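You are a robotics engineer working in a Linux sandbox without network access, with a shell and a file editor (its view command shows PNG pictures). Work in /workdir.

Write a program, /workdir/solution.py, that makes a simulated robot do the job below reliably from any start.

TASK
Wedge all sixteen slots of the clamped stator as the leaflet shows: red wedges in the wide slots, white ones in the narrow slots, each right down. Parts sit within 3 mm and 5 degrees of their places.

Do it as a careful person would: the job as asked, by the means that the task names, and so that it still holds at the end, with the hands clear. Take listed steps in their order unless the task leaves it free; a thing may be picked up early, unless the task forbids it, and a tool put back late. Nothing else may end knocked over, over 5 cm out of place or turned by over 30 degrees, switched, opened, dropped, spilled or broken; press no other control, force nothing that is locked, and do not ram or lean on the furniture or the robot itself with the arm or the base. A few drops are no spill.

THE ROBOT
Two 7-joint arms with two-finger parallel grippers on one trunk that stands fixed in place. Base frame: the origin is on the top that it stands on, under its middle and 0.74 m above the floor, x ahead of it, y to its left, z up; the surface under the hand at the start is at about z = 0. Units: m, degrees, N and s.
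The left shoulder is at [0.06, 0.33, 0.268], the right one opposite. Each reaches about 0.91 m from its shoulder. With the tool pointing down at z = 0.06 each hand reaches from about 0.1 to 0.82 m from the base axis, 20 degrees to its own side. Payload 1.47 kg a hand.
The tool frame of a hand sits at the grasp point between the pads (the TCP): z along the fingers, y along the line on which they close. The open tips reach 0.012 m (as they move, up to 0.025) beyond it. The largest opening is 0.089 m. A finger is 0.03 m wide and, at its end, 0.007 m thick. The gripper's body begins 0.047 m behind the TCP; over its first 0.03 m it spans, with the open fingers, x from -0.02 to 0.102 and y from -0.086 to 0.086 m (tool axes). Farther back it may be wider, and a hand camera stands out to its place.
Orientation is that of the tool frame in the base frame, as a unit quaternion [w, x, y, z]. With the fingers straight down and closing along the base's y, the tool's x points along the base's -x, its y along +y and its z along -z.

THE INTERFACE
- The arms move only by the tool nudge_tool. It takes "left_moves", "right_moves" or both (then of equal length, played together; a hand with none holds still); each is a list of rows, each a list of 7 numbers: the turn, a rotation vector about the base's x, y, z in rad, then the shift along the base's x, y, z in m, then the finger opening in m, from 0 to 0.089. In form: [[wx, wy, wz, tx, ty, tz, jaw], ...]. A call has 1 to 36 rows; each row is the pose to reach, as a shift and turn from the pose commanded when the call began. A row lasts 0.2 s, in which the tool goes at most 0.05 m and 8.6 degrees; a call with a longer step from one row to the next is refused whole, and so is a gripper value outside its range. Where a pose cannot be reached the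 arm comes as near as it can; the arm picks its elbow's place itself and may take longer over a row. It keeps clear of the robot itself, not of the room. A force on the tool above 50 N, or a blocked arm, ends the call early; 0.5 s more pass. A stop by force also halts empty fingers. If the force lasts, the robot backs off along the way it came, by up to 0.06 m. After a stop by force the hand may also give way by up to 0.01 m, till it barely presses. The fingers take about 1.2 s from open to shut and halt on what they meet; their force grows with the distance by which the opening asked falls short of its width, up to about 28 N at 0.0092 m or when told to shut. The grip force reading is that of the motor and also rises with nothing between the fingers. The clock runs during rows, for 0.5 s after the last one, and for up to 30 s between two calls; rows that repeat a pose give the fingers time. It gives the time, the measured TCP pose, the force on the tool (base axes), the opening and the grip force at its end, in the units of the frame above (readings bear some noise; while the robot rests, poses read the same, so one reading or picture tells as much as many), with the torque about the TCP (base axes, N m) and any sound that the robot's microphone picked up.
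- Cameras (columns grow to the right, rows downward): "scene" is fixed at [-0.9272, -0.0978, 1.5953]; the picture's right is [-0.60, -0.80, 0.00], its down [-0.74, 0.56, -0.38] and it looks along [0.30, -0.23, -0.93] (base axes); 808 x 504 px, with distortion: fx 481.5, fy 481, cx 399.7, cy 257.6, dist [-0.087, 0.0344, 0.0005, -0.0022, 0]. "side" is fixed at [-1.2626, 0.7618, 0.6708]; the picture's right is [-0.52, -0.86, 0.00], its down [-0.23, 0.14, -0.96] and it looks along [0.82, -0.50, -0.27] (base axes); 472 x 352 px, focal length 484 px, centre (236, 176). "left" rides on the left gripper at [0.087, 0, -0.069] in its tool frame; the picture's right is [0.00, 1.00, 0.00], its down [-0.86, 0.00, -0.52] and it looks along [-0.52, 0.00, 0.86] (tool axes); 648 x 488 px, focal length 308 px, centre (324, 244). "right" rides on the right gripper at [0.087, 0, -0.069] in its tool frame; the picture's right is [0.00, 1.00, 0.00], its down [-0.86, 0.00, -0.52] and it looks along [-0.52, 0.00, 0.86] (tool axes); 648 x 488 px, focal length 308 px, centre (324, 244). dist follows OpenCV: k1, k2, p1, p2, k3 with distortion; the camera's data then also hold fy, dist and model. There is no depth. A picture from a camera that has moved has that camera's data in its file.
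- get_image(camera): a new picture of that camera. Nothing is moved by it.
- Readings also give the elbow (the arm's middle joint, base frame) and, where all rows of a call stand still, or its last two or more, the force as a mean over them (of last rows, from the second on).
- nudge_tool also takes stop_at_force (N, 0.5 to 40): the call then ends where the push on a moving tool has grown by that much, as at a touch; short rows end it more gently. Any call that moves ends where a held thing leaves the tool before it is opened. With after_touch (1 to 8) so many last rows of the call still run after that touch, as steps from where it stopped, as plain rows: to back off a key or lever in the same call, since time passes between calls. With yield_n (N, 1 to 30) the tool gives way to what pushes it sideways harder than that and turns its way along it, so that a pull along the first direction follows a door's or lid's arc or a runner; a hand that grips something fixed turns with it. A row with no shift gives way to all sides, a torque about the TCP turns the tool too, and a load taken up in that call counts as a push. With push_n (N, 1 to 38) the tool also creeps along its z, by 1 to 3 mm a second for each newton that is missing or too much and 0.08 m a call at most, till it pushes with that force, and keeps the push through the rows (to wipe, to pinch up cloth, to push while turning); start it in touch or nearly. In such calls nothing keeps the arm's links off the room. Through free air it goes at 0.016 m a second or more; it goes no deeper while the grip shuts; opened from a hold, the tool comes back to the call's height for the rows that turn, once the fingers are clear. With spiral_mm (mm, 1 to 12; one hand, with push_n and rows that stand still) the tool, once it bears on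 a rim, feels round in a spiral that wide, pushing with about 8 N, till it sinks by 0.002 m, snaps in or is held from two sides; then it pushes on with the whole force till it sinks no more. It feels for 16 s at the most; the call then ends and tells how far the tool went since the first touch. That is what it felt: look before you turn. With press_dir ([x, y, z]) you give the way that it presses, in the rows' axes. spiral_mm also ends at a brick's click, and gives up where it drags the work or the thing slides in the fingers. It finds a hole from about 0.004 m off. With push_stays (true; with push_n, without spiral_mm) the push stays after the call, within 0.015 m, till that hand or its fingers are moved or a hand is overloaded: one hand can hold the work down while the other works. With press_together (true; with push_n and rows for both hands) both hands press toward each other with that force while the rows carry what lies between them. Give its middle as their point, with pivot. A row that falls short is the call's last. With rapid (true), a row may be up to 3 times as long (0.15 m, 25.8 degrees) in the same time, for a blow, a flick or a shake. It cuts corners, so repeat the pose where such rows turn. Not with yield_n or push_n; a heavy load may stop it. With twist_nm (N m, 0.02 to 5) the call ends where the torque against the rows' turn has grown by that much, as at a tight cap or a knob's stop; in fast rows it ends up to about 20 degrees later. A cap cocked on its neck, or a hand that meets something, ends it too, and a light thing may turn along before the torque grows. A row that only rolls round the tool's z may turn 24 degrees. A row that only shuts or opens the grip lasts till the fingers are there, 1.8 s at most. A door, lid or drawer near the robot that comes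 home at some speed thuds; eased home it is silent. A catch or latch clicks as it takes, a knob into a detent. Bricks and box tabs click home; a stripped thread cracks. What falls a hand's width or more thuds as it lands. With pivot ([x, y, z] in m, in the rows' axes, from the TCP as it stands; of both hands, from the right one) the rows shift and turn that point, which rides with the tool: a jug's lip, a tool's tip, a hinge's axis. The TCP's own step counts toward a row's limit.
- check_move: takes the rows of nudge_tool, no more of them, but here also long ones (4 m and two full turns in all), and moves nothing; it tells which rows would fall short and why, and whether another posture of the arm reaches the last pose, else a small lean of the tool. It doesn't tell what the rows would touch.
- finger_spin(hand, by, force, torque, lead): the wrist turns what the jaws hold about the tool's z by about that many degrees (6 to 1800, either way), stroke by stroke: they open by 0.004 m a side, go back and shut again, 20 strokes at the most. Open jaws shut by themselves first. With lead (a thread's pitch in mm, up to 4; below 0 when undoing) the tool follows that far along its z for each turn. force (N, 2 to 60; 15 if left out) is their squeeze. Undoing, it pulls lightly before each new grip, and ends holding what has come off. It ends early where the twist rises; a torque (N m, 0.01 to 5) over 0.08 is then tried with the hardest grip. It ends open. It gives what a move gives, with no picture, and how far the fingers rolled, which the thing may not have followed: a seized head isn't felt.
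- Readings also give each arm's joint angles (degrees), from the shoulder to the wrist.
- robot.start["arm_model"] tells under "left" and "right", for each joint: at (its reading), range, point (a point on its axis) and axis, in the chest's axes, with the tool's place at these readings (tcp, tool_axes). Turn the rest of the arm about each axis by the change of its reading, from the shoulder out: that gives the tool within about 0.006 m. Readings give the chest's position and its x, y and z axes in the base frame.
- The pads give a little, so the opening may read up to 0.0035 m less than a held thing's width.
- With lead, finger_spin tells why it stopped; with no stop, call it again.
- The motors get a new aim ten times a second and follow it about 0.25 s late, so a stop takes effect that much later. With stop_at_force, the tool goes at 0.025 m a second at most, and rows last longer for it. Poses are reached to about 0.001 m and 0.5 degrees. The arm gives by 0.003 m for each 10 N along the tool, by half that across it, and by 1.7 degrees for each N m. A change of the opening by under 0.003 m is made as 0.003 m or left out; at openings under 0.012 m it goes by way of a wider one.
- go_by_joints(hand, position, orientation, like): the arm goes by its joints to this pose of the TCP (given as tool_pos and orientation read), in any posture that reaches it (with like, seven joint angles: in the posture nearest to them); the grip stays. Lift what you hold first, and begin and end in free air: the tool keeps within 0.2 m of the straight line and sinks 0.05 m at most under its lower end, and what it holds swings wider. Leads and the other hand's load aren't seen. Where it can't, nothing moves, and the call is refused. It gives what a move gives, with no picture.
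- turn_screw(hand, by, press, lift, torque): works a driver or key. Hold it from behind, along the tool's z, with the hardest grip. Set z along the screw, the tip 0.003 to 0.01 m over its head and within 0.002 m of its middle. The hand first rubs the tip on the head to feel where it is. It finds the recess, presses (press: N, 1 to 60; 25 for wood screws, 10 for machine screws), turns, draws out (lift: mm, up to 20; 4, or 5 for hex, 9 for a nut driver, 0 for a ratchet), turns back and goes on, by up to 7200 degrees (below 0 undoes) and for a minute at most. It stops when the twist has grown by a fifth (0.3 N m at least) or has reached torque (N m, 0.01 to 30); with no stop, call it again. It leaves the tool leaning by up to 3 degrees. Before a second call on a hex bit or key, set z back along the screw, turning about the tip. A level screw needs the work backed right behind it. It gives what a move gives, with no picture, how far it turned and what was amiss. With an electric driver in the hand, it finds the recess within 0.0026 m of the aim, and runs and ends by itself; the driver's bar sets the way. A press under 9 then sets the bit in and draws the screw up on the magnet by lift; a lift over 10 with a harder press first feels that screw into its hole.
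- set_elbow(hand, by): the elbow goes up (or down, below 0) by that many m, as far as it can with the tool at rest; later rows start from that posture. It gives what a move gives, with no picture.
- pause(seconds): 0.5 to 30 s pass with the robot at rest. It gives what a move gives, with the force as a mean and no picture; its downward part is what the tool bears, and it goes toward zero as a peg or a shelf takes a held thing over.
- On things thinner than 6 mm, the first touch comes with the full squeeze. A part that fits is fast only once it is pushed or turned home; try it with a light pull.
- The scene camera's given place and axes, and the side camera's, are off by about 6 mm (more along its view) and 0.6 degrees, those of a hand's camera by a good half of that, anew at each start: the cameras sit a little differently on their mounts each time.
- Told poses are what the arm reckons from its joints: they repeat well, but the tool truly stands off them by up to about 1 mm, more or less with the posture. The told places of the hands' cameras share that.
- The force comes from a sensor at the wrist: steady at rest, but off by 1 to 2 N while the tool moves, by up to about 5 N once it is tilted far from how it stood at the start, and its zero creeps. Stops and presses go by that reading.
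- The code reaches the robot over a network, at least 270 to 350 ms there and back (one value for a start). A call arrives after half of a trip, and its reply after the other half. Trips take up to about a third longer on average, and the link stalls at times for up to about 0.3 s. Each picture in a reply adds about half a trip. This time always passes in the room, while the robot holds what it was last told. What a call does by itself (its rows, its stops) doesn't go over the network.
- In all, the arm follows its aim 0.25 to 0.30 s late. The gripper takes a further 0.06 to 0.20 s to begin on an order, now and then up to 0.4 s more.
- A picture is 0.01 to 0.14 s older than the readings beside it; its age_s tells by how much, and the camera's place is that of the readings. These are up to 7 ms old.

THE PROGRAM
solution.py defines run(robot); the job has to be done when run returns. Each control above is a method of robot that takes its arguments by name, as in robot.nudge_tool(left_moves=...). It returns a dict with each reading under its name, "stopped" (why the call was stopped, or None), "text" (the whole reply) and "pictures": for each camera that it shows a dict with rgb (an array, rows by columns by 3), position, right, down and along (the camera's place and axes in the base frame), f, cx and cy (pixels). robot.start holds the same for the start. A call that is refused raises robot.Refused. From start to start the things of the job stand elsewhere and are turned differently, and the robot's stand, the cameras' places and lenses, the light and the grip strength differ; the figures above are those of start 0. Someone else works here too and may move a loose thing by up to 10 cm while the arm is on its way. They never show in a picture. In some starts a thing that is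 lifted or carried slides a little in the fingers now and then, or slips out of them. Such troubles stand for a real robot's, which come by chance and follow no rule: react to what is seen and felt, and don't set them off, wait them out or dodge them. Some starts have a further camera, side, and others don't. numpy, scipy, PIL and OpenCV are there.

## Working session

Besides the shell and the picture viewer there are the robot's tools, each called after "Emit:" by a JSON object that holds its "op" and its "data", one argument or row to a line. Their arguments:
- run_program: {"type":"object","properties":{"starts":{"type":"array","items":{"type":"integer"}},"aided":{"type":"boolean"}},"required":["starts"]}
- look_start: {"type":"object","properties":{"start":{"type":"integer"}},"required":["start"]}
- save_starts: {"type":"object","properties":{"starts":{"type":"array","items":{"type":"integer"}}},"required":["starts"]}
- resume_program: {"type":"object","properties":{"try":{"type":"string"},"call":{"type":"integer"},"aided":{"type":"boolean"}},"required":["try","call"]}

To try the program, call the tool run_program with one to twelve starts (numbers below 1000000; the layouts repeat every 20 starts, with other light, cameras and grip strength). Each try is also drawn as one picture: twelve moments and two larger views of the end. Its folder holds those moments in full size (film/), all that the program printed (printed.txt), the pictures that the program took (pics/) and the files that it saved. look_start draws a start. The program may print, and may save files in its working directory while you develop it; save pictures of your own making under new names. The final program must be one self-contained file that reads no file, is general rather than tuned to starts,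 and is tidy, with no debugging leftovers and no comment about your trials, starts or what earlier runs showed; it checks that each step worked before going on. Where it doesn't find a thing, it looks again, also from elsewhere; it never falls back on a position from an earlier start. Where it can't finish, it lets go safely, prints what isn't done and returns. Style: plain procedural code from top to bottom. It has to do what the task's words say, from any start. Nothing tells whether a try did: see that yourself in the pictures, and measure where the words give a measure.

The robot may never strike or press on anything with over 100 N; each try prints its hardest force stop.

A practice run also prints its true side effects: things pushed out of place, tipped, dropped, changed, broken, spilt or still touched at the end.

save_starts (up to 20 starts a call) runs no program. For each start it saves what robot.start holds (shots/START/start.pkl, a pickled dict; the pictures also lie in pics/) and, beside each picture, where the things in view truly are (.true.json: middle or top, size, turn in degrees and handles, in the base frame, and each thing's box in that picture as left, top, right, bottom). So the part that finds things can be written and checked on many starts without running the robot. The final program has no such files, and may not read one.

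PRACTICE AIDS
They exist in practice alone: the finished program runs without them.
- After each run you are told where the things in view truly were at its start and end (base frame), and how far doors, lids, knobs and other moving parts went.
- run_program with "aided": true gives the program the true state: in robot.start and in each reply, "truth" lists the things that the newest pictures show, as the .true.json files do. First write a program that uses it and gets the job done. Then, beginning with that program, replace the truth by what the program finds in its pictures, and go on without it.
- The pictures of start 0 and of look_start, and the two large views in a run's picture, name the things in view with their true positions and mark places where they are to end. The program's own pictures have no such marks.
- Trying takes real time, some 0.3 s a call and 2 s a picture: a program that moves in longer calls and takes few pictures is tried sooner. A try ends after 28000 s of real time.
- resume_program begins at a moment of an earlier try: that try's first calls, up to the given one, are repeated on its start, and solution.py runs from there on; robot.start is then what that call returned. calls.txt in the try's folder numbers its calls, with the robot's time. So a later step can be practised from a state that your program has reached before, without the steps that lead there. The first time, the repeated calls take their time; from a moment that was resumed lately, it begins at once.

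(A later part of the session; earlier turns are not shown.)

```bash
cd /workdir && sed -n 330,680p main.py
```

```text
        pixels, across, weights, visible = find_edges(view, layer, points, normals, reach, least)
        if np.count_nonzero(weights) < 20:
            return pose, 0.0, None

        def misses(trial):
            return ((project(view, place(trial, outline[:, :2], trial[3] + outline[:, 2])) - pixels) * across).sum(1)

        for _ in range(4):
            miss = misses(pose)
            slopes = np.stack([(misses(pose + 1e-5 * np.eye(4)[k]) - miss) / 1e-5 for k in loose], 1)
            weighted = slopes.T * weights / (1 + (miss / (500 * reach)) ** 2)
            pose[loose] -= np.linalg.solve(weighted @ slopes + 1e-3 * np.eye(len(loose)), weighted @ miss)
    good = (weights > 0) & (np.abs(misses(pose)) < within)
    return pose, good.sum() / max(visible.sum(), len(outline) / 3), (outline[good], pixels[good], across[good])


# ---------------------------------------------------------------- the stator

def stator_outline(filled=()):
    """Edge points of the teeth, as (x, y, z, normal toward the steel)."""
    rows = []
    for k, angle in enumerate(SLOT_ANGLES):
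        out, side = heading(angle), heading(angle + np.pi / 2)
        half = SLOT_HALF_WIDTH[SLOT_COLOURS[k]]
        for arc in angle + np.radians(np.linspace(4, 18.5, 9)):
            rows.append([*(BORE * heading(arc)), *heading(arc)[:2]])
        for sign in (-1, 1):
            for depth in (0.0009, 0.0015, 0.0021):
                rows.append([*((BORE + depth) * out + sign * NECK * side), *(sign * side[:2])])
            if k not in filled:
                for offset in np.arange(0.002, half - 0.0005, 0.0006):
                    rows.append([*(LIP * out + sign * offset * side), *(-out[:2])])
                for depth in (0.0009, 0.0015):
                    rows.append([*((LIP + depth) * out + sign * half * side), *(sign * side[:2])])
    return np.array(rows)


def spot_winding(views):
    """The middle of the copper ring that all the views agree on, or None."""
    grid = ground([0.33, 0.0], 0.40, 0.002, FACE_Z + 0.008)
    radius = np.linalg.norm(ground([0, 0], 0.076, 0.002, 0.0), axis=-1)
    ring = (radius > 0.047) & (radius < 0.056)
    rest = (radius < 0.030) | ((radius > 0.066) & (radius < 0.076))
    scores = []
    for view in views:
        copper = np.clip((sample(view, 'copper', grid) - np.median(view['copper']) - 0.15) / 0.15, 0, 1)
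        scores.append(correlate(copper * sample(view, 'free', grid), ring / ring.sum() - rest / rest.sum()))
    score = np.min(scores, axis=0)
    return grid[np.unravel_index(score.argmax(), score.shape)] if score.max() > 0.45 else None


def match_teeth(view, near, yaws):
    """Search around a point for the stator's face, then fit it. Gives what fit_outline gives."""
    outline, pitch = stator_outline(), 0.0005
    images = []
    for z in FACE_Z + np.arange(-0.009, 0.0091, 0.003):
        grid = ground(near, 0.058, pitch, z)
        grey = sample(view, 'grey', grid)
        grey = cv2.GaussianBlur(grey, (0, 0), 1.0) - cv2.GaussianBlur(grey, (0, 0), 6.0)
        images.append((np.tanh(grey) * sample(view, 'free', grid), grid))
    best, start = -np.inf, None
    for yaw in yaws:
        kernel = np.zeros((161, 161), np.float32)
        for sign in (-1, 1):
            cells = place([0, 0, yaw], outline[:, :2] + sign * 0.0008 * outline[:, 3:5], 0.0)[:, :2] / pitch
            np.add.at(kernel, tuple(np.rint(cells + 80).astype(int).T), sign)
        for image, grid in images:
            score = cv2.matchTemplate(image, kernel, cv2.TM_CCORR)
            if score.max() > best:
                x, y, z = grid[80:, 80:][np.unravel_index(score.argmax(), score.shape)]
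                best, start = score.max(), [x, y, yaw, z]
    return fit_outline(view, 'grey', outline, start, (0.002, 0.0014, 0.001, 0.0008), 0.15, [0, 1, 2, 3])


def wide_slot_yaw(view, pose):
    """The stator's yaw, stepped by whole slots until the slots counted as wide are the wide ones."""
    beside = [[LIP + depth, sign * 0.0037] for depth in (0.001, 0.0015, 0.002) for sign in (-1, 1)]
    steel = np.array([sample(view, 'grey', place([*pose[:2], pose[2] + angle], beside, pose[3])).mean()
                      for angle in SLOT_ANGLES])
    wide = np.array(SLOT_COLOURS) == 'red'
    steps = min(range(-2, 2), key=lambda k: np.roll(steel, -k)[wide].mean())
    return pose[2] + steps * np.pi / 8


def survey(robot, arm, x, y):
    travel(robot, arm, np.array([x, y, SURVEY_Z]), (0, np.radians(30), 0), OPEN)
    return look(robot, arm)


def find_stator(robot, arms):
    for x, y in ((0.36, 0.0), (0.42, 0.04), (0.28, -0.04), (0.36, 0.12), (0.36, -0.12)):
        order = sorted(arms, key=lambda arm: -arm['side'] * (y - arms[0]['aim'][1] / 2 - arms[1]['aim'][1] / 2))
        middle = spot_winding([survey(robot, arm, x, y + 0.16 * arm['side']) for arm in order])
        if middle is not None:
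            return middle
    raise Trouble('the stator was not found')


def calibrate(robot, arm, middle):
    """Look at the stator from several sides; find its pose and how the camera sits on its mount."""
    sightings, yaws = [], np.radians(np.arange(-11.25, 11.25, 1.25))
    for yaw, pitch, ahead, z in ((0, 30, 0.035, 0.15), (0, 0, 0.02, 0.14), (65, 0, 0.02, 0.19),
                                 (90, 30, 0.035, 0.15), (135, 0, 0.02, 0.14), (90, 0, 0.02, 0.14)):
        yaw = arm['side'] * np.radians(yaw)
        travel(robot, arm, at(middle + ahead * heading(yaw), z), (yaw, np.radians(pitch), 0), OPEN, 0.14)
        view = look(robot, arm)
        pose, share, edges = match_teeth(view, middle, yaws)
        if not sightings and share > 0.4:
            yaws = [wide_slot_yaw(view, pose)]
            pose, share, edges = match_teeth(view, middle, yaws)
        if share > 0.55:
            sightings.append((view, pose, edges))
            middle, yaws = at(pose, 0.0), [pose[2]]
    if len(sightings) < 4:
        raise Trouble('the slots of the stator cannot be made out')

    def misses(values):
        stator, mount, bloom, wobbles = values[:4], values[4:10], values[10], values[11:].reshape(-1, 6)
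        parts = [(wobbles / np.repeat([0.00025, 0.002], 3)).ravel(), mount / np.repeat([0.0035, 0.006], 3),
                 [(stator[3] - FACE_Z) / 0.0004]]
        for (view, _, (outline, pixels, across)), wobble in zip(sightings, wobbles):
            points = place(stator, outline[:, :2] + bloom * outline[:, 3:5], stator[3])
            parts.append(((project(remount(view, mount + wobble), points) - pixels) * across).sum(1))
        return np.concatenate(parts)

    values = least_squares(misses, [*sightings[0][1], *np.zeros(7 + 6 * len(sightings))], x_scale='jac').x
    arm['stator'], arm['mount'] = values[:4], values[4:10]


def refit_stator(view, arm, filled):
    """The stator's pose as this view shows it, which takes out the arm's error in this posture."""
    stator, share, _ = fit_outline(view, 'grey', stator_outline(filled), arm['stator'],
                                   (0.0014, 0.001, 0.0008), 0.15, [0, 1])
    return stator if share > 0.3 else arm['stator']


def filled_slots(robot, arm):
    """Look down on the stator. Gives the slots whose mouths show a wedge of their colour."""
    yaw = arm['side'] * np.radians(45)
    travel(robot, arm, at(arm['stator'], 0.15) + 0.04 * heading(yaw), (yaw, np.radians(30), 0), OPEN)
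    view = look(robot, arm)
    stator = refit_stator(view, arm, range(16))
    teeth = place(stator, [0.0385 * heading(angle + np.pi / 16)[:2] for angle in SLOT_ANGLES], stator[3])
    filled = set()
    for slot, angle in enumerate(SLOT_ANGLES):
        layer, least = WEDGE_LAYER[SLOT_COLOURS[slot]], 0.45 if SLOT_COLOURS[slot] == 'red' else -1.0
        mouth = place([*stator[:2], stator[2] + angle], [[SLOT_RADIUS, y] for y in (-0.0015, 0, 0.0015)], stator[3])
        if sample(view, layer, mouth).mean() - np.median(sample(view, layer, teeth)) > least:
            filled.add(slot)
    return filled


# ---------------------------------------------------------------- the blocks

def block_outline(camera):
    """Points on the edges of the block that show from this place in its frame, as (x, y, z, normal)."""
    rows = []
    for axis in (0, 1):
        for sign in (-1, 1):
            out, along = sign * np.eye(2)[axis], np.eye(2)[1 - axis]
            for z in (BLOCK_Z, 0.0) if camera @ out > BLOCK_HALF[axis] + 0.02 else (BLOCK_Z,):
                for offset in np.arange(0.004 - BLOCK_HALF[1 - axis], BLOCK_HALF[1 - axis] - 0.003, 0.002):
                    rows.append([*(BLOCK_HALF * out + offset * along), z, *out])
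    return np.array(rows)


def fit_block(view, guess):
    """The block's pose (x, y, yaw) near a guess, or None if its outline is not there."""
    outline = block_outline(local(guess, view['pos']))
    steps = np.arange(-0.012, 0.0121, 0.001)
    shifts = np.stack([*np.meshgrid(steps, steps), np.zeros((25, 25))], -1).reshape(-1, 1, 3)
    best, start = -1.0, None
    for yaw in guess[2] + np.radians(np.arange(-9, 9.1, 1.5)):
        points = place([*guess[:2], yaw], outline[:, :2], outline[:, 2]) + shifts
        normals = place([0, 0, yaw], 0.0008 * outline[:, 3:5], 0.0)
        rise = sample(view, 'colour', points + normals) - sample(view, 'colour', points - normals)
        score = (np.tanh(np.linalg.norm(rise, axis=2) / 0.2) * sample(view, 'free', points)).sum(1)
        if score.max() > best:
            best, start = score.max(), [*(guess[:2] + shifts[score.argmax(), 0, :2]), yaw, 0.0]
    pose, share, _ = fit_outline(view, 'colour', outline, start, (0.002, 0.0015), 0.05, [0, 1, 2], 1.5)
    return pose[:3] if share > 0.6 else None


def standing_wedges(view, pose, colour):
    """For each pocket of the block, how plainly a wedge of this colour is seen in it (plain above 1)."""
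    wood = place(pose, [[x, y] for x in np.linspace(-0.028, 0.028, 9) for y in (-0.036, 0.0, 0.036)], BLOCK_Z)
    wood = wood[sample(view, 'free', wood) > 0.99]
    if len(wood) < 5:
        return np.zeros(len(POCKETS))
    shift = np.linspace(-0.0015, 0.0015, 5)
    bars = place(pose, POCKETS[:, None, None] + np.stack([0 * shift, shift], 1)[:, None] + np.zeros((8, 2)),
                 np.linspace(0.023, 0.034, 8))
    level = {layer: sample(view, layer, bars) - np.median(sample(view, layer, wood))
             for layer in ('copper', 'warm', 'blue')}
    if colour == 'red':
        likeness = level['copper'] / 0.2
    else:
        likeness = np.minimum(-level['warm'] / 0.12, 4 + level['blue'] / 0.1)
    return np.median(likeness * sample(view, 'free', bars), axis=2).max(1)


def spot_blocks(view, stator):
    """The poses of all wooden blocks of the right size in the view."""
    grid = ground([0.30, 0.0], 0.50, 0.0025, BLOCK_Z)
    free = sample(view, 'free', grid)
    warm = sample(view, 'warm', grid)
    wood = np.clip((warm - np.median(warm[free > 0.99]) - 0.06) / 0.1, 0, 1) * free
    wood[(np.abs(local(stator, grid)) < PLATE_HALF).all(-1)] = 0
    cells = ground([0, 0], 0.10, 0.0025, 0.0)
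    yaws, scores = np.radians(np.arange(0, 180, 4)), []
    for yaw in yaws:
        beyond = (np.abs(local([0, 0, yaw], cells)) - BLOCK_HALF).max(-1)
        inside, around = beyond < 0, (beyond > 0.002) & (beyond < 0.016)
        scores.append(correlate(wood, inside / inside.sum() - around / around.sum()))
    score, best_yaw = np.max(scores, axis=0), np.argmax(scores, axis=0)
    blocks = []
    while score.max() > 0.5:
        cell = np.unravel_index(score.argmax(), score.shape)
        pose = fit_block(view, np.array([*grid[cell][:2], yaws[best_yaw[cell]]]))
        if pose is not None:
            blocks.append(pose)
        score[np.linalg.norm(grid - grid[cell], axis=-1) < 0.06] = 0
    return blocks


def find_block(robot, arm):
    """Look from above for the arm's block, which stands across the stator from it, until two views agree.
    Notes its pose and the colour of its wedges."""
    stator, earlier = arm['stator'], []
    for ahead, aside in ((0.0, 0.10), (-0.04, 0.06), (0.04, 0.04), (-0.04, 0.16), (0.02, -0.02)):
        view = survey(robot, arm, stator[0] + ahead, stator[1] - aside * arm['side'])
        poses = [pose for pose in spot_blocks(view, stator) if (pose[1] - stator[1]) * arm['side'] < 0]
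        for pose in poses:
            shown = {colour: standing_wedges(view, pose, colour) for colour in WEDGE_WIDTH}
            colour = arm['colour'] or max(shown, key=lambda colour: shown[colour].mean())
            if shown[colour].max() > 1 and any(np.linalg.norm((pose - other)[:2]) < 0.008 for other in earlier):
                arm['block'], arm['colour'] = pose, colour
                move(robot, arm, [*at(arm['aim'], CARRY_Z + 0.04), 0, 0, 0])
                return
        earlier += poses
    raise Trouble(f"the block for the {arm['name']} arm was not found")


# ---------------------------------------------------------------- fallen wedges

def relief(arms, points):
    """The height of the work and of the robot's feet under each point."""
    x, y = np.moveaxis(np.abs(local(arms[0]['stator'], points)), -1, 0)
    radius = np.hypot(x, y)
    height = np.select([radius < BORE, radius < 0.045, radius < 0.062, (x < 0.011) & (y < 0.087),
                        radius < 0.066, (x < PLATE_HALF[0]) & (y < PLATE_HALF[1])],
                       [FLOOR_Z, FACE_Z, WINDING_Z, WINDING_Z, FACE_Z, PLATE_Z], 0.0)
    for arm in arms:
        flat = local(arm['block'], points)
        on_block = (np.abs(flat) < BLOCK_HALF).all(-1)
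        standing = (np.abs(flat[on_block][:, None] - POCKETS[arm['pockets']]) < 0.007).all(-1).any(-1)
        height[on_block] = np.where(standing, WEDGE_LENGTH, BLOCK_Z)
    for foot, radius in ((arms[0]['shoulder'], 0.07), (arms[1]['shoulder'], 0.07), (np.zeros(3), 0.055)):
        height[np.linalg.norm(points[..., :2] - foot[:2], axis=-1) < radius] = PARK_Z
    return height


def agreed(views, arms, points, values):
    """The mean of the values from those views in which neither the fingers nor the work hide the points.
    One view alone counts for little."""
    seen = np.array([sample(view, 'free', points) > 0.99 for view in views])
    for view, clear in zip(views, seen):
        for level in (0.017, 0.035, 0.051, 0.069, 0.081):
            share = (level - points[..., 2:]) / (view['pos'][2] - points[..., 2:])
            clear &= (share[..., 0] < 0) | (relief(arms, points + share * (view['pos'] - points)) < level)
    return (values * seen).sum(0) / np.maximum(seen.sum(0) + 0.3, 2.3)


def bar_points(bars, count):
    """Points along bars of a wedge's length. A bar is six numbers: its middle and its unit axis."""
    return bars[..., None, :3] + np.linspace(-0.5, 0.5, count)[:, None] * WEDGE_LENGTH * bars[..., None, 3:]


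def settle(arms, bars):
    """The bars laid level if they nearly are, and let down until they rest on something."""
    bars = bars.copy()
    bars[np.abs(bars[:, 5]) < 0.12, 5] = 0
    bars[:, 3:] /= np.linalg.norm(bars[:, 3:], axis=1, keepdims=True)
    line = bar_points(bars, 35)[:, 1:-1]
    bars[:, 2] -= (line[..., 2] - relief(arms, line)).min(1) - WEDGE_THICKNESS / 2
    return bars


def likeness(views, arms, colour, bars):
    """How well each bar shows as a wedge of this colour along its whole length, up to 1."""
    line, half, ridges = bar_points(bars, 21), WEDGE_WIDTH[colour] / 2, []
    for view in views:
        side = np.cross(line - view['pos'], bars[:, None, 3:])
        side /= np.linalg.norm(side, axis=-1, keepdims=True)
        level = [sample(view, WEDGE_LAYER[colour], line + offset * side)
                 for offset in (-half - 0.0015, -0.6 * half, 0, 0.6 * half, half + 0.0015)]
        ridges.append(np.tanh((np.mean(level[1:4], axis=0) - np.maximum(level[0], level[4])) / 0.5))
    ridge = agreed(views, arms, line, np.array(ridges))
    return ridge.mean(1) - 0.7 * ridge[:, 1:-1].std(1)


def rough_bars(views, arms, colour, near, half):
    """Bars through the places near a point where the views agree on something thin of this colour."""
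    grid = np.stack([ground(near, half, 0.0025, z) for z in np.arange(0.0015, 0.135, 0.0025)], 2)
    marks = []
    for view in views:
        layer = view[WEDGE_LAYER[colour]]
        coded = np.uint8(np.clip(128 + 40 * (layer - np.median(layer)), 0, 255))
        view['mark'] = np.clip((coded - np.float32(cv2.medianBlur(coded, 41))) / 16, 0, 1) * view['free']
        marks.append(sample(view, 'mark', grid))
    marks = np.array(marks)
    likely = (grid[..., 2] > relief(arms, grid[:, :, :1]) - 0.001) & ((marks > 0.5).sum(0) >= 2)
    volume = np.zeros(likely.shape)
    volume[likely] = agreed(views, arms, grid[likely], marks[:, likely])
    cells = np.argwhere(volume > 0.55)
    volume = np.pad(volume, 10)
    rises = np.arcsin(np.linspace(-0.1, 1, 400).clip(0))
    axes = np.array([np.cos(rise) * heading(2.4 * k) + np.sin(rise) * UP for k, rise in enumerate(rises)])
    runs = np.array([np.mean([volume[tuple((cells + 10 + np.rint(k * axis).astype(int)).T)]
                              for k in range(-10, 11, 2)], axis=0) for axis in axes])
    return np.hstack([grid[tuple(cells.T)], axes[runs.argmax(0)]])[runs.max(0) > 0.4]


def spot_strays(views, arms, colour, near, half):
    """What may be loose wedges of this colour near a point, as pairs of likeness and bar."""
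    bars, found, random = rough_bars(views, arms, colour, near, half), [], np.random.default_rng(0)
    scores = likeness(views, arms, colour, settle(arms, bars))
    while len(bars) and len(found) < 6:
        best = bars[scores.argmax()]
        others = np.linalg.norm(bars[:, :3] - best[:3], axis=1) > 0.025
        bars, scores = bars[others], scores[others]
        for spread in np.geomspace(0.003, 0.0003, 12):
            trials = settle(arms, np.vstack([best, best + spread * random.normal(size=(150, 6)) * [1, 1, 0, 30, 30, 30]]))
            fits = likeness(views, arms, colour, trials)
            best = trials[fits.argmax()]
        found.append((fits.max(), best))
    return [(score, bar) for score, bar in found if score > 0.25]


def look_round(robot, arm, point):
    """Four views from around a point, or from as near to it as the hand has room to turn."""
    point = np.array([np.clip(point[0], 0.20, arm['stator'][0] + 0.02), point[1], CARRY_Z + 0.02])
    point = keep_off(keep_off(point, arm['other'], TURNING_ROOM), arm['shoulder'], OWN_ROOM)
    views = []
    for yaw in arm['side'] * np.radians([-10, 40, 90, 145]):
        travel(robot, arm, point, (yaw, 0, 0), OPEN)
        views.append(look(robot, arm))
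    return views


def times_tried(tried, bar):
```

```bash
cd /workdir && sed -n 680,1000p main.py; cat hooks.py; cat build.sh; cat x5.py
```

```text
def times_tried(tried, bar):
    return sum(np.linalg.norm(bar[:3] - point) < 0.015 for point in tried)


def find_stray(robot, arms, colour, tried):
    """Look about the bench for a fallen wedge. Gives its bar, or None; places tried in vain count for less."""
    arm = arms[0]
    stator, across = at(arm['stator'], 0.0), np.array([0, -0.13 * arm['side'], 0])
    views, found = [], [(0.0, None)]
    for point in (stator + across, stator, stator - across, stator - [0.12, 0, 0], stator + 1.8 * across):
        views = views[-4:] + look_round(robot, arm, point)
        found += [(score - 0.1 * times_tried(tried, bar), bar)
                  for score, bar in spot_strays(views, arms, colour, point, 0.2)]
        if max(score for score, _ in found) > 0.6:
            break
    return max(found, key=lambda pair: pair[0])[1]


def lowest_tips(arms, pose, opening, margin):
    """How far down the fingertips of the upright hand can go at pose = (x, y, yaw) before it meets the work."""
    rows = [(x * (wide + margin), sign * (opening / 2 + out + margin * (out > 0)), up)
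            for wide, out, up in FINGER_SHAPE for x in np.linspace(-1, 1, 5) for sign in (-1, 1)]
    rows += [(x, y, 0.066) for x in np.linspace(-0.035, 0.035, 7) for y in np.linspace(-0.063, 0.063, 11)]
    rows += [(x, y, 0.070) for x in np.linspace(-0.11, -0.05, 5) for y in np.linspace(-0.025, 0.025, 4)]
    rows = np.array(rows)
    return (relief(arms, place(pose, rows[:, :2], 0.0)) - rows[:, 2]).max()


def handy_pose(arm, pose):
    """Whether the wrist can turn to pose = (x, y, yaw), with the camera clear of the leaflet behind the stator."""
    return (np.radians(35) < wrist_offset(arm, pose, pose[2]) < np.radians(300)
            and pose[0] - 0.1 * np.cos(pose[2]) < max(arm['stator'][0] + 0.11, pose[0] + 0.01))


def plan_grasps(arms, bar, colour):
    """Ways to take up a fallen wedge, the best first: the hand's pose, its opening and the height of its tips."""
    along = np.arctan2(bar[4], bar[3])
    outline = np.vstack([bar_points(bar, 53) + sign * WEDGE_WIDTH[colour] / 2 * heading(along + np.pi / 2)
                         for sign in (-1, 1)])
    ways = [(0, ahead) for ahead in (-END_GRIP, 0, 0.009, -0.009, 0.018, -0.028, 0.028, -0.034, 0.034)]
    ways += [(90, ahead) for ahead in (0, 0.006, -0.006, 0.012, -0.012)]
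    ways += [(twist, ahead) for twist in (20, -20, 35, -35) for ahead in (0, 0.014, -0.014, 0.028, -0.028)]
    grasps = []
    for margin in (0.004, 0.002, 0.001):
        for twist, ahead in ways:
            for yaw in sorted(along + np.radians([twist, twist + 180]),
                              key=lambda yaw: abs(wrist_offset(arms[0], bar, yaw) - 2.2)):
                x, y = local([*bar[:2], yaw], outline).T
                held = np.abs(x - ahead) < 0.015
                if held.sum() < 8:
                    continue
                pose = np.array([*place([*bar[:2], yaw], [ahead, (y[held].min() + y[held].max()) / 2], 0.0)[:2], yaw])
                opening = max(np.ptp(y[held]) + 2 * margin + 0.002, 0.012)
                top, lowest = outline[held, 2].max(), lowest_tips(arms, pose, opening, margin)
                if top > lowest + 0.001 + 0.003 * abs(bar[5]) and handy_pose(arms[0], pose):
                    grasps.append((pose, opening, max(top - 0.013, lowest - 0.005)))
    return grasps


def lay_down(robot, arms):
    """Lay the held wedge flat on a level place with room around it."""
    arm, best = arms[0], -np.inf
    disc = np.array([radius * heading(angle) for radius in (0.01, 0.022, 0.033) for angle in np.arange(0, 6.3, 0.3)])
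    spots = [at(arm['stator'], 0.0) + radius * heading(angle)
             for radius in (0.14, 0.16, 0.18) for angle in np.radians(range(90, 271, 15))]
    for spot in [at(arm['block'], 0.0)] + spots:
        level = relief(arms, spot + disc)
        room = min(np.linalg.norm(spot - arm['other']) - BASE_ROOM, np.linalg.norm(spot) - BASE_ROOM,
                   np.linalg.norm(spot - arm['shoulder']) - OWN_ROOM + 0.06, 0.06)
        for yaw in arm['side'] * np.radians([60, 30, 90, 0, 120]):
            trial = np.array([*place([*spot[:2], yaw], -np.array(arm['offset']), 0.0)[:2], yaw])
            score = room - 3 * (max(level.max(), lowest_tips(arms, trial, 0.05, 0.004)) - level.min())
            if score > best and handy_pose(arm, trial):
                best, pose, floor = score, trial, level.min()
    travel(robot, arm, at(pose, CARRY_Z), (pose[2], 0, 0))
    if holding(arm):
        move(robot, arm, at(pose, floor + FINGER_REACH - 0.004), step=0.005, touch=2.5)
    freed = arm['aim'] + 0.005 * UP
    move(robot, arm, min(arm['width'] + 0.012, OPEN), freed)
    move(robot, arm, freed + 0.025 * heading(pose[2] + np.pi / 2), step=0.005, touch=3.0)
    move(robot, arm, at(arm['aim'], CARRY_Z))


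def hand_over(robot, giver, taker):
    """Pass on a wedge that is held level by its edges, so that the other hand has it by its faces."""
    travel(robot, giver, at(giver['stator'], MEETING[2]), (0, 0, 0))
    travel(robot, giver, MEETING, (0, -np.pi / 4, 0))
    if not holding(giver):
        return
    unpark(robot, taker)
    outward, fingers = -giver['rot'][:, 0], giver['rot'][:, 2]
    grasp = giver['pos'] + (FINGER_REACH - 0.001) * fingers + (END_GRIP - WEDGE_LENGTH / 2 + GRASP_Z) * outward
    before = grasp + 0.05 * outward
    if not (move(robot, taker, AJAR, [*before, *(taker['side'] * np.radians([90, 0, 45]))], rest=2)
            or move(robot, taker, grasp, step=0.004, touch=3.0)):
        move(robot, taker, SHUT, rest=2)
    if holding(taker):
        taker['hang'], taker['pocket'], taker['offset'] = GRASP_Z, None, (0, 0)
        move(robot, giver, AJAR, giver['aim'] - 0.03 * fingers, step=0.008)
    move(robot, taker, before, step=0.01)
    for arm in (giver, taker):
        move(robot, arm, [*(arm['aim'] + [0, 0.16 * arm['side'], 0]), 0, 0, 0])


def fetch_stray(robot, arms, colour, tried):
    """Find a fallen wedge and take it up. If it lies flat and is caught by its end, pass it to the other hand."""
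    bar = find_stray(robot, arms, colour, tried)
    if bar is None:
        return
    tries = times_tried(tried, bar)
    tried.append(bar[:3])
    take_over(robot, arms, arms[int(np.linalg.norm(at(bar, 0.0) - arms[0]['shoulder']) < OWN_ROOM)])
    arm = arms[0]
    found = spot_strays(look_round(robot, arm, bar), arms, colour, bar, 0.04)
    if not found:
        return
    bar = max(found, key=lambda pair: pair[0])[1]
    grasps = plan_grasps(arms, bar, colour)
    if not grasps:
        return
    pose, opening, tips = grasps[tries ** 2 % len(grasps)]
    arm['hang'], arm['offset'] = None, local(pose, bar)
    travel(robot, arm, at(pose, CARRY_Z), (wrist_yaw(arm, pose, pose[2]), 0, 0), opening)
    move(robot, arm, at(pose, tips + finger_reach(opening)), step=0.005, touch=3.0)
    if arm['pos'][2] < tips + finger_reach(opening) + 0.011:
        move(robot, arm, SHUT, rest=2)
    if move(robot, arm, arm['aim'] + 0.02 * UP, step=0.004, touch=8.0):
        move(robot, arm, opening)
    move(robot, arm, at(arm['aim'], CARRY_Z), step=0.015)
    by_its_end = bar[5] == 0 and np.allclose(arm['offset'], (END_GRIP, 0), atol=0.0005)
    if holding(arm) and by_its_end and -0.002 < WEDGE_WIDTH[colour] - arm['width'] < 0.0025:
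        hand_over(robot, *arms)


# ---------------------------------------------------------------- the job

def grasp_yaw(arm, point, yaw):
    """A yaw along this line that keeps the hand's camera off the other arm's base."""
    yaw = handy_yaw(arm, yaw)
    if np.linalg.norm(at(point, 0.0) - 0.09 * heading(yaw) - arm['other']) > 0.12:
        return yaw
    return wrist_yaw(arm, point, yaw + np.pi)


def base_room(arm, block, shift=0.0):
    """How far each pocket is from the other arm's base."""
    return np.linalg.norm(place(block, POCKETS, 0.0) + shift - arm['other'], axis=1)


def roomy_shift(arm, block):
    """The small shift of the block that best frees its wedges from the other arm's base."""
    rim = place(block, block_outline(np.zeros(2))[:, :2], 0.0)
    shifts = [size * heading(way) for size in (0.0, 0.01, 0.02, 0.03, 0.04)
              for way in arm['side'] * np.radians(np.arange(10, 100, 10))]
    shifts = [shift for shift in shifts if not shift.any()
              or (np.abs(local(arm['stator'], rim + shift)) > PLATE_HALF + 0.004).any(1).all()]
    return max(shifts, key=lambda shift: min(base_room(arm, block, shift)[arm['pockets']].min(), BASE_ROOM + 0.01)
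               - 0.1 * np.linalg.norm(shift))


def take_wedge(robot, arm):
    """Draw a wedge out of the arm's block, held by its faces near the top. The hand may come up empty."""
    pocket = max(arm['pockets'], key=base_room(arm, arm['block']).item)
    peek = place(arm['block'], POCKETS[pocket], PEEK_Z)
    yaw = grasp_yaw(arm, peek, arm['block'][2])
    travel(robot, arm, peek, (yaw, 0, 0), AJAR)
    block = fit_block(look(robot, arm), arm['block'])
    if block is None:
        find_block(robot, arm)
        return
    yaw, arm['block'] = yaw + block[2] - arm['block'][2], block
    grasp = place(block, POCKETS[pocket], GRASP_Z)
    if move(robot, arm, [*at(grasp, GRASP_Z + 0.022), yaw], grasp, step=0.005, touch=5.0):
        move(robot, arm, at(arm['aim'], PEEK_Z))
        arm['bumps'].append(pocket)
        if arm['bumps'].count(pocket) > 2:
            arm['pockets'].remove(pocket)
        raise Trouble('the hand does not get down to the wedge')
    move(robot, arm, SHUT, rest=2)
    if not holding(arm):
        arm['pockets'].remove(pocket)
    elif base_room(arm, block)[arm['pockets']].min() < BASE_ROOM and not arm['shifted']:
        move(robot, arm, grasp + roomy_shift(arm, block), step=0.004, touch=6.0)
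        arm['block'], arm['shifted'] = block + at(arm['aim'] - grasp, 0.0), True
        move(robot, arm, AJAR)
    else:
        arm['hang'], arm['pocket'], arm['offset'] = arm['pos'][2], pocket, (0, 0)
        move(robot, arm, at(grasp, GRASP_Z + 0.03), step=0.008)


def slot_pose(arm, stator, slot):
    """Where the slot's mouth is, the way outward there, and the tool's angles for it."""
    angle = stator[2] + SLOT_ANGLES[slot]
    mouth = at(stator, stator[3]) + SLOT_RADIUS * heading(angle)
    return mouth, heading(angle), (handy_yaw(arm, angle + np.pi / 2), 0, 0)


def insert_wedge(robot, arm, slot, filled):
    """Lead the held wedge into the slot and let it slide down. Tells whether it went in."""
    mouth, out, angles = slot_pose(arm, arm['stator'], slot)
    touching = mouth[2] + arm['hang']
    travel(robot, arm, at(mouth, touching + 0.014), angles)
    if not holding(arm):
        return False
    mouth, out, angles = slot_pose(arm, refit_stator(look(robot, arm), arm, filled), slot)
    above, deep = touching + 0.005, max(touching - 0.020, WINDING_Z + FINGER_REACH + 0.002)
    for radial, sideways in SEARCH:
        aim = mouth + 0.001 * (radial * out + sideways * np.cross(UP, out))
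        move(robot, arm, at(aim, above), at(aim, deep), step=0.003, touch=5.0)
        if holding(arm) and deep + 0.004 < arm['pos'][2] < touching - 0.005:
            move(robot, arm, at(aim, deep), step=0.003, touch=12.0)
        if not holding(arm):
            return False
        if arm['pos'][2] < deep + 0.008:
            move(robot, arm, 0.013, at(arm['aim'], touching + 0.004), step=0.008)
            return True
        above = max(above, arm['pos'][2] + 0.005)
        move(robot, arm, at(arm['aim'], above))
    arm['hang'] = None
    return False


def press_home(robot, arm, slot):
    """Feel with the shut fingertips that the wedge is right down, and push it if it is not."""
    mouth, out, _ = slot_pose(arm, arm['stator'], slot)
    home = mouth[2] - FACE_Z + FLOOR_Z + WEDGE_LENGTH + FINGER_REACH
    above = mouth - 0.0038 * out
    move(robot, arm, SHUT, at(above, arm['aim'][2]), at(above, home - 0.004), step=0.005, touch=5.0)
    if arm['pos'][2] > home + 0.0015:
        move(robot, arm, at(above, home - 0.004), step=0.004, touch=15.0)
    if arm['pos'][2] > home + 0.003:
        raise Trouble(f'the wedge in slot {slot} does not go right down')


def check_slots(robot, arm, slots, filled):
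    """Bring the list of filled slots into line with what is seen of these slots."""
    seen = filled_slots(robot, arm)
    filled -= slots - seen
    for slot in (slots & seen) - filled:
        mouth, _, angles = slot_pose(arm, arm['stator'], slot)
        travel(robot, arm, at(mouth, CARRY_Z), angles)
        press_home(robot, arm, slot)
        filled.add(slot)


def wedge_slots(robot, arms, owner, filled):
    """Wedge the slots of the colour in this arm's block, step by step, as what is held, seen and felt calls for."""
    slots = {slot for slot in range(16) if SLOT_COLOURS[slot] == owner['colour']}
    misses, searches, troubles, afresh, tried = 0, 0, 0, False, []
    for _ in range(80):
        try:
            arm = next((arm for arm in arms if holding(arm)), owner)
            take_over(robot, arms, arm, afresh)
            afresh, empty = False, sorted(slots - filled)
            if holding(arm) and arm['hang'] and empty:
                slot = empty[misses % len(empty)]
                if insert_wedge(robot, arm, slot, filled):
                    arm['pockets'] = [pocket for pocket in arm['pockets'] if pocket != arm['pocket']]
                    press_home(robot, arm, slot)
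                    filled.add(slot)
                elif holding(arm):
                    misses += 1
            elif holding(arm):
                lay_down(robot, arms)
            elif owner['pockets'] and empty and (len(empty) <= len(owner['pockets']) or searches >= 4):
                take_wedge(robot, arm)
            else:
                check_slots(robot, arm, slots, filled)
                if slots <= filled or searches >= 12:
                    return
                if len(slots - filled) > len(owner['pockets']):
                    searches += 1
                    fetch_stray(robot, arms, owner['colour'], tried)
        except Trouble as trouble:
            print('Trouble:', trouble)
            troubles, afresh = troubles + 1, True
            if troubles > 10:
                return


def get_ready(robot, arms):
    """Find the stator, and let each arm measure it and find its block."""
    for arm in arms:
        unpark(robot, arm)
    middle = find_stator(robot, arms)
    unpark(robot, arms[0])
    calibrate(robot, arms[1], middle)
    find_block(robot, arms[1])
    park(robot, arms[1])
    calibrate(robot, arms[0], middle)
    find_block(robot, arms[0])


def finish(robot, arms):
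    """Lay down whatever is still held, and take the hands clear."""
    for arm in list(arms):
        if holding(arm):
            take_over(robot, arms, arm, True)
            lay_down(robot, arms)
    for arm in arms:
        park(robot, arm)


def run(robot):
    arms, filled = [new_arm(robot, 'right', -1), new_arm(robot, 'left', 1)], set()
    try:
        get_ready(robot, arms)
        for owner in sorted(arms, key=lambda arm: arm['colour'] != 'red'):
            wedge_slots(robot, arms, owner, filled)
        finish(robot, arms)
    except (Trouble, robot.Refused) as trouble:
        print('Stopped:', trouble)
    for colour in ('red', 'white'):
        left = sum(SLOT_COLOURS[slot] == colour for slot in set(range(16)) - filled)
        print(f'Not done: {left} of the {colour} wedges.' if left else f'All eight {colour} wedges are in and down.')


# ---- practice hooks
import pickle as _pk, traceback as _tb, sys as _sys
np.set_printoptions(precision=4, suppress=True, linewidth=200)
_L = {'n': 0, 'k': 0, 'truth': None, 'f': None}
def _log(*a):
    with open('log.txt', 'a') as f:
        print(*a, file=f)
class _R:
    def __init__(s, r):
        s.r, s.start, s.Refused = r, r.start, r.Refused
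    def __getattr__(s, name):
        def call(**kw):
            rep = getattr(s.r, name)(**kw)
            _L['n'] += 1
            fr = _sys._getframe(1); st = []
            while fr and len(st) < 4:
                st.append(fr.f_code.co_name); fr = fr.f_back
            who = '<'.join(n for n in st if n not in ('move', 'look', '_look', 'w', 'run', '_run'))
            if name == 'get_image':
                _L['pic'] = rep['pictures'][kw['camera']]; _L['truth'] = rep.get('truth')
                _log(_L['n'], 'image', kw['camera'], who)
            else:
                h = kw.get('hand') or ('left' if 'left_moves' in kw else 'right')
                extra = [l for l in rep['text'].split('\n') if not l.startswith(('clock', 'left_', 'right_', 'chest', 'left joints', 'right joints', 'head pan'))]
                if name == 'check_move':
                    _log(_L['n'], name, who, rep['text'][:300]); return rep
                _L['truth'] = rep.get('truth') or _L['truth']
                _log(_L['n'], rep.get('clock'), name[:5], h[0], who, rep.get(h + '_tool_pos'), 'F', rep.get(h + '_ft_force'), 'w', rep.get(h + '_width'), [int(a) for a in rep.get(h + '_joint angles', [])], (rep['stopped'] or '')[:160], ' '.join(extra)[:400] if not rep['stopped'] else '')
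            return rep
        return call
_print0 = print
def print(*a, **k):
    _print0(*a, **k)
    if 'file' not in k: _log('PRINT', *a)
_look0 = look
def look(robot, arm):
    v = _look0(robot, arm)
    _pk.dump((_L['pic'], dict(arm, pockets=list(arm['pockets'])), _L['truth'], _sys._getframe(1).f_code.co_name), open(f"v{_L['n']:04d}.pkl", 'wb'))
    if _L['truth']:
        odd = [(t['name'][:4], t['centre'], t['yaw'], t['tilt']) for t in _L['truth'] if t['name'].endswith('wedge') and not (t['tilt'] <= 7 and (abs(t['centre'][2] - 0.026) < 0.001 or abs(t['centre'][2] - 0.052) < 0.0015))]
        if odd: _log('      truth', odd)
    return v
def _wrap(name):
    f = globals()[name]
    def w(*a, **k):
        r = f(*a, **k)
        if name == 'fit_outline': _log('      fit', a[1], r[0] * [1000, 1000, 57.3, 1000], round(r[1], 2))
        elif name == 'calibrate': _log('      calibrated', a[1]['stator'] * [1000, 1000, 57.3, 1000], a[1]['mount'] * [1000, 1000, 1000, 57.3, 57.3, 57.3])
        elif name == 'plan_grasps': _log('       plan', len(r), r[:1], 'offset', [local(g[0], a[1]) for g in r[:1]])
        elif name == 'spot_strays': _log('       spot', [(round(float(x), 2), np.round(b, 3).tolist()) for x, b in sorted(r, key=lambda p: -p[0])[:4]])
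        elif name == 'find_block': _log('       block', a[1]['block'], a[1]['colour'])
        else: _log('      ', name, '->', r)
        return r
    globals()[name] = w
for _n in _WRAP:
    if _n in globals(): _wrap(_n)
_run0 = run
def run(robot):
    r = _R(robot)
    try:
        (_TEST if '_TEST' in globals() else _run0)(r)
    except Exception:
        _log(_tb.format_exc()); raise
    finally:
        if _L['truth']: _pk.dump(_L['truth'], open('truth.pkl', 'wb'))
#!/bin/bash
cd /workdir
{ cat main.py; echo "_WRAP='calibrate find_block take_wedge insert_wedge press_home filled_slots spot_strays find_stray lay_down hand_over fetch_stray plan_grasps'.split()"; [ -n "$1" ] && cat $1; cat hooks.py; } > solution.py
python3 -m py_compile solution.py
_ins0 = insert_wedge
_D = {'n': 0, 'rng': None}
def insert_wedge(robot, arm, slot, filled):
    if _D['rng'] is None:
        _D['rng'] = np.random.default_rng(int(1e4 * robot.start['left_tool_pos'][0] + 1e5 * abs(robot.start['right_tool_pos'][1])) + _SEED)
    rng = _D['rng']
    if arm['pocket'] is not None:
        _D['n'] += 1
        if _D['n'] in _DROPS:
            mouth, out, angles = slot_pose(arm, arm['stator'], slot)
            a = at(arm['aim'], .16); b = at(mouth, .16)
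            u = rng.uniform(*_U)
            if u > 1:
                travel(robot, arm, at(mouth, .146) + at(rng.normal(size=2) * .002, 0), angles); move(robot, arm, .02, rest=3)
                p = b
            else:
                p = a + u * (b - a); ang = arm['angles'] + u * (np.array(angles) - arm['angles'])
                d = (b - a) / np.linalg.norm(b - a)
                travel(robot, arm, p - .03 * d, ang)
                rows = [[0, 0, 0, *(d * .02 * k), .03] for k in (1, 2, 3, 3)]
                read(arm, robot.nudge_tool(**{arm['name'] + '_moves': np.array(rows).tolist()}))
                arm['aim'], arm['jaw'] = arm['pos'], .03
            _log('DROP', arm['colour'], round(u, 2), p)
            return False
    return _ins0(robot, arm, slot, filled)
_SEED, _DROPS, _U = 0, (2, 5, 8, 10, 13, 16), (0.1, 1.1)
```

```bash
cd /workdir && awk '/DROP/{c++} c==1' runs/019_start10/log.txt | sed 's/head pan, tilt: \[[^]]*\]//' | grep -vE "image|look_round|truth" | cut -c1-330 | awk '$1>=176 || $1+0==0' | sed -n '/^17[6-9]/,$p' | head -60
```

```text
176 439.4 nudge r fetch_stray<wedge_slots [0.2106, 0.0656, 0.0255] F [0.0, -0.2, 0.3] w 0.0176 [60, 13, 8, 138, -4, 27, -48] stopped in row 30 (right hand): the force on the tool changed by as much as was asked; the commanded pose now lies on the row's line, as far along as the tool g 
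177 441.5 nudge r fetch_stray<wedge_slots [0.2106, 0.0656, 0.0255] F [0.0, 0.3, -0.5] w 0.0084 [59, 13, 8, 138, -4, 27, -48]  
178 443.6 nudge r fetch_stray<wedge_slots [0.2106, 0.0651, 0.0452] F [0.4, 0.1, -0.5] w 0.0084 [59, 10, 9, 138, -3, 31, -49]  
179 446.3 nudge r fetch_stray<wedge_slots [0.2105, 0.0652, 0.16] F [0.0, 0.1, -0.4] w 0.0084 [58, -3, 10, 133, 1, 50, -52]  
180 450.4 nudge r travel<hand_over [0.3245, -0.0911, 0.3598] F [0.3, 0.1, -0.5] w 0.0084 [58, -23, -12, 117, -4, 85, -132]  
181 453.5 nudge r travel<hand_over [0.3803, -0.0004, 0.3598] F [0.2, -0.1, -0.3] w 0.0084 [51, -22, 8, 130, -44, 54, -99]  
182 456.9 go_by l swing<unpark<hand_over [0.134, 0.7538, 0.3999] F [0.0, 0.3, -0.4] w 0.0888 [-76, -7, -3, 97, 0, 90, -119]  
183 460.3 go_by l swing<unpark<hand_over [0.4896, 0.3304, 0.4002] F [0.3, 0.6, -0.4] w 0.0888 [-1, -7, 0, 97, 0, 90, -120]  
184 464.0 nudge l hand_over<fetch_stray [0.4766, 0.1179, 0.4094] F [-0.4, 1.0, -0.1] w 0.0176 [19, 43, 13, 22, 1, 142, -68]  left hand out of reach, approached as far as the arm can: row 8 (row 8: the arm is stretched; short by 0.008 m and 1.0 degrees)
185 465.1 nudge l hand_over<fetch_stray [0.4756, 0.1151, 0.4092] F [-0.2, 1.2, -0.4] w 0.0176 [19, 43, 13, 22, 1, 142, -68]  left hand out of reach, approached as far as the arm can: row 1 (row 1: the arm is stretched; short by 0.007 m and 0.0 degrees)
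186 467.6 nudge r hand_over<fetch_stray [0.38, -0.1605, 0.3598] F [0.2, 0.0, -0.4] w 0.0084 [53, -23, -20, 116, -7, 85, -144]  
187 471.9 nudge l hand_over<fetch_stray [0.4763, 0.2741, 0.4094] F [0.2, 0.7, -0.6] w 0.0176 [-1, -9, 8, 96, 1, 92, -173]  
       hand_over -> None
       fetch_stray -> None
188 473.2 nudge l swing<park<take_over [0.4757, 0.2741, 0.4004] F [0.0, 0.8, -0.7] w 0.0176 [-1, -9, 8, 98, 1, 91, -173]  
189 475.4 go_by l swing<park<take_over<wedge_slots [0.4899, 0.33, 0.3997] F [0.0, 0.9, -0.5] w 0.0176 [-1, -7, 1, 97, 0, 90, -120]  
190 478.0 go_by l swing<park<take_over<wedge_slots [0.1341, 0.7534, 0.4003] F [0.4, 0.5, -0.2] w 0.0176 [-75, -7, -3, 97, 0, 90, -119]  
191 480.7 go_by l swing<park<take_over<wedge_slots [-0.3439, 0.4766, 0.4] F [0.4, 0.5, -0.4] w 0.0176 [-154, -8, -5, 97, 0, 90, -119]  
192 485.1 nudge r travel<lay_down [0.1946, -0.0061, 0.16] F [0.1, 0.4, -0.3] w 0.0084 [52, -18, 14, 146, 6, 51, -57]  
193 491.7 nudge r lay_down<wedge_slots [0.1939, -0.0057, 0.025] F [0.3, 0.0, 0.2] w 0.0084 [50, 3, 16, 153, -2, 22, -51] stopped in row 29 (right hand): the force on the tool changed by as much as was asked; the commanded pose now lies on the row's line, as far along as the tool g 
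194 493.6 nudge r lay_down<wedge_slots [0.194, -0.0056, 0.0299] F [0.3, -0.2, -0.4] w 0.0204 [50, 2, 16, 153, -1, 24, -51]  
195 495.8 nudge r lay_down<wedge_slots [0.2164, 0.0064, 0.0296] F [-0.1, 0.0, -0.6] w 0.0204 [49, 5, 15, 149, -3, 24, -52]  
196 497.6 nudge r lay_down<wedge_slots [0.2158, 0.0065, 0.16] F [0.4, 0.0, -0.4] w 0.0204 [48, -14, 15, 143, 5, 50, -59]  
       lay_down -> None
197 501.4 nudge r travel<take_wedge [0.3267, 0.0711, 0.1003] F [0.3, 0.0, -0.3] w 0.0176 [42, 12, 14, 124, -4, 43, -12]  
199 505.2 nudge r take_wedge<wedge_slots [0.326, 0.0707, 0.0623] F [0.1, 0.2, -0.3] w 0.0176 [43, 17, 13, 125, -6, 37, -10]  
200 507.3 nudge r take_wedge<wedge_slots [0.326, 0.0708, 0.0623] F [0.3, 0.2, 0.0] w 0.0028 [43, 17, 13, 125, -6, 37, -10]  
201 509.2 nudge r take_wedge<wedge_slots [0.3252, 0.0716, 0.0924] F [-0.1, 0.0, -0.3] w 0.0028 [42, 13, 14, 124, -5, 42, -11]  
       take_wedge -> None
202 514.1 nudge r travel<insert_wedge<insert_wedge [0.332, -0.055, 0.1462] F [0.1, 0.1, -0.2] w 0.0028 [36, -9, 8, 141, 1, 48, -124]  
204 518.6 nudge r insert_wedge<insert_wedge [0.3324, -0.054, 0.1118] F [0.2, 0.1, -0.3] w 0.0028 [36, -4, 9, 143, 0, 41, -123]  
205 521.1 nudge r insert_wedge<insert_wedge [0.332, -0.0541, 0.1365] F [0.0, 0.2, -0.6] w 0.0128 [36, -8, 9, 141, 1, 46, -124]  
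       insert_wedge -> True
206 525.0 nudge r press_home<wedge_slots [0.3319, -0.0577, 0.1023] F [0.0, -0.2, 1.0] w 0.0 [36, -4, 9, 144, 0, 39, -124] stopped in row 13 (right hand): the force on the tool changed by as much as was asked; the commanded pose now lies on the row's line, as far along as the tool g 
       press_home -> None
207 530.9 nudge r travel<take_wedge [0.3372, 0.1071, 0.1] F [0.1, 0.1, -0.3] w 0.018 [43, 19, 15, 115, -6, 46, -9]  
209 534.8 nudge r take_wedge<wedge_slots [0.3372, 0.1073, 0.0619] F [0.0, 0.0, -0.3] w 0.018 [44, 23, 14, 116, -8, 41, -8]  
210 536.9 nudge r take_wedge<wedge_slots [0.3372, 0.1073, 0.0617] F [0.3, -0.2, -0.2] w 0.0028 [44, 23, 14, 116, -8, 41, -8]  
211 538.8 nudge r take_wedge<wedge_slots [0.338, 0.1071, 0.0918] F [0.3, -0.1, -0.5] w 0.0028 [43, 19, 15, 115, -7, 45, -9]  
       take_wedge -> None
212 544.2 nudge r travel<insert_wedge<insert_wedge [0.3177, -0.0546, 0.145] F [0.1, 0.2, -0.5] w 0.0028 [34, -11, 12, 143, 3, 47, -146]  
214 548.5 nudge r insert_wedge<insert_wedge [0.3179, -0.0543, 0.1113] F [-0.7, 2.4, 0.0] w 0.0028 [34, -7, 12, 145, 2, 41, -146]  
215 551.0 nudge r insert_wedge<insert_wedge [0.318, -0.055, 0.1355] F [0.0, 0.2, -0.4] w 0.0128 [34, -10, 12, 144, 3, 45, -146]  
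       insert_wedge -> True
216 554.9 nudge r press_home<wedge_slots [0.3185, -0.0581, 0.1021] F [-0.2, 0.1, 0.6] w 0.0 [34, -6, 12, 146, 2, 39, -146] stopped in row 13 (right hand): the force on the tool changed by as much as was asked; the commanded pose now lies on the row's line, as far along as the tool g 
       press_home -> None
217 561.4 nudge r travel<take_wedge [0.2912, 0.0817, 0.1001] F [0.0, 0.1, -0.2] w 0.018 [36, 11, 24, 126, -7, 42, -6]  
219 565.2 nudge r take_wedge<wedge_slots [0.2912, 0.0819, 0.062] F [0.3, 0.1, -0.1] w 0.018 [37, 16, 23, 127, -10, 37, -3]  
220 567.3 nudge r take_wedge<wedge_slots [0.2912, 0.0819, 0.062] F [0.2, 0.0, -0.1] w 0.0028 [37, 16, 23, 127, -10, 37, -3]  
221 569.2 nudge r take_wedge<wedge_slots [0.2919, 0.0822, 0.0926] F [0.2, 0.0, -0.2] w 0.0028 [36, 12, 24, 126, -8, 41, -5]  
       take_wedge -> None
222 571.3 nudge r travel<insert_wedge [0.2917, 0.0834, 0.1601] F [-0.1, 0.2, -0.2] w 0.0028 [35, 5, 25, 122, -3, 52, -9]  
223 573.0 nudge r insert_wedge<wedge_slots [0.2904, 0.0225, 0.1595] F [-0.1, 0.1, -0.4] w 0.03 [32, -4, 23, 133, 2, 50, -18]  
```

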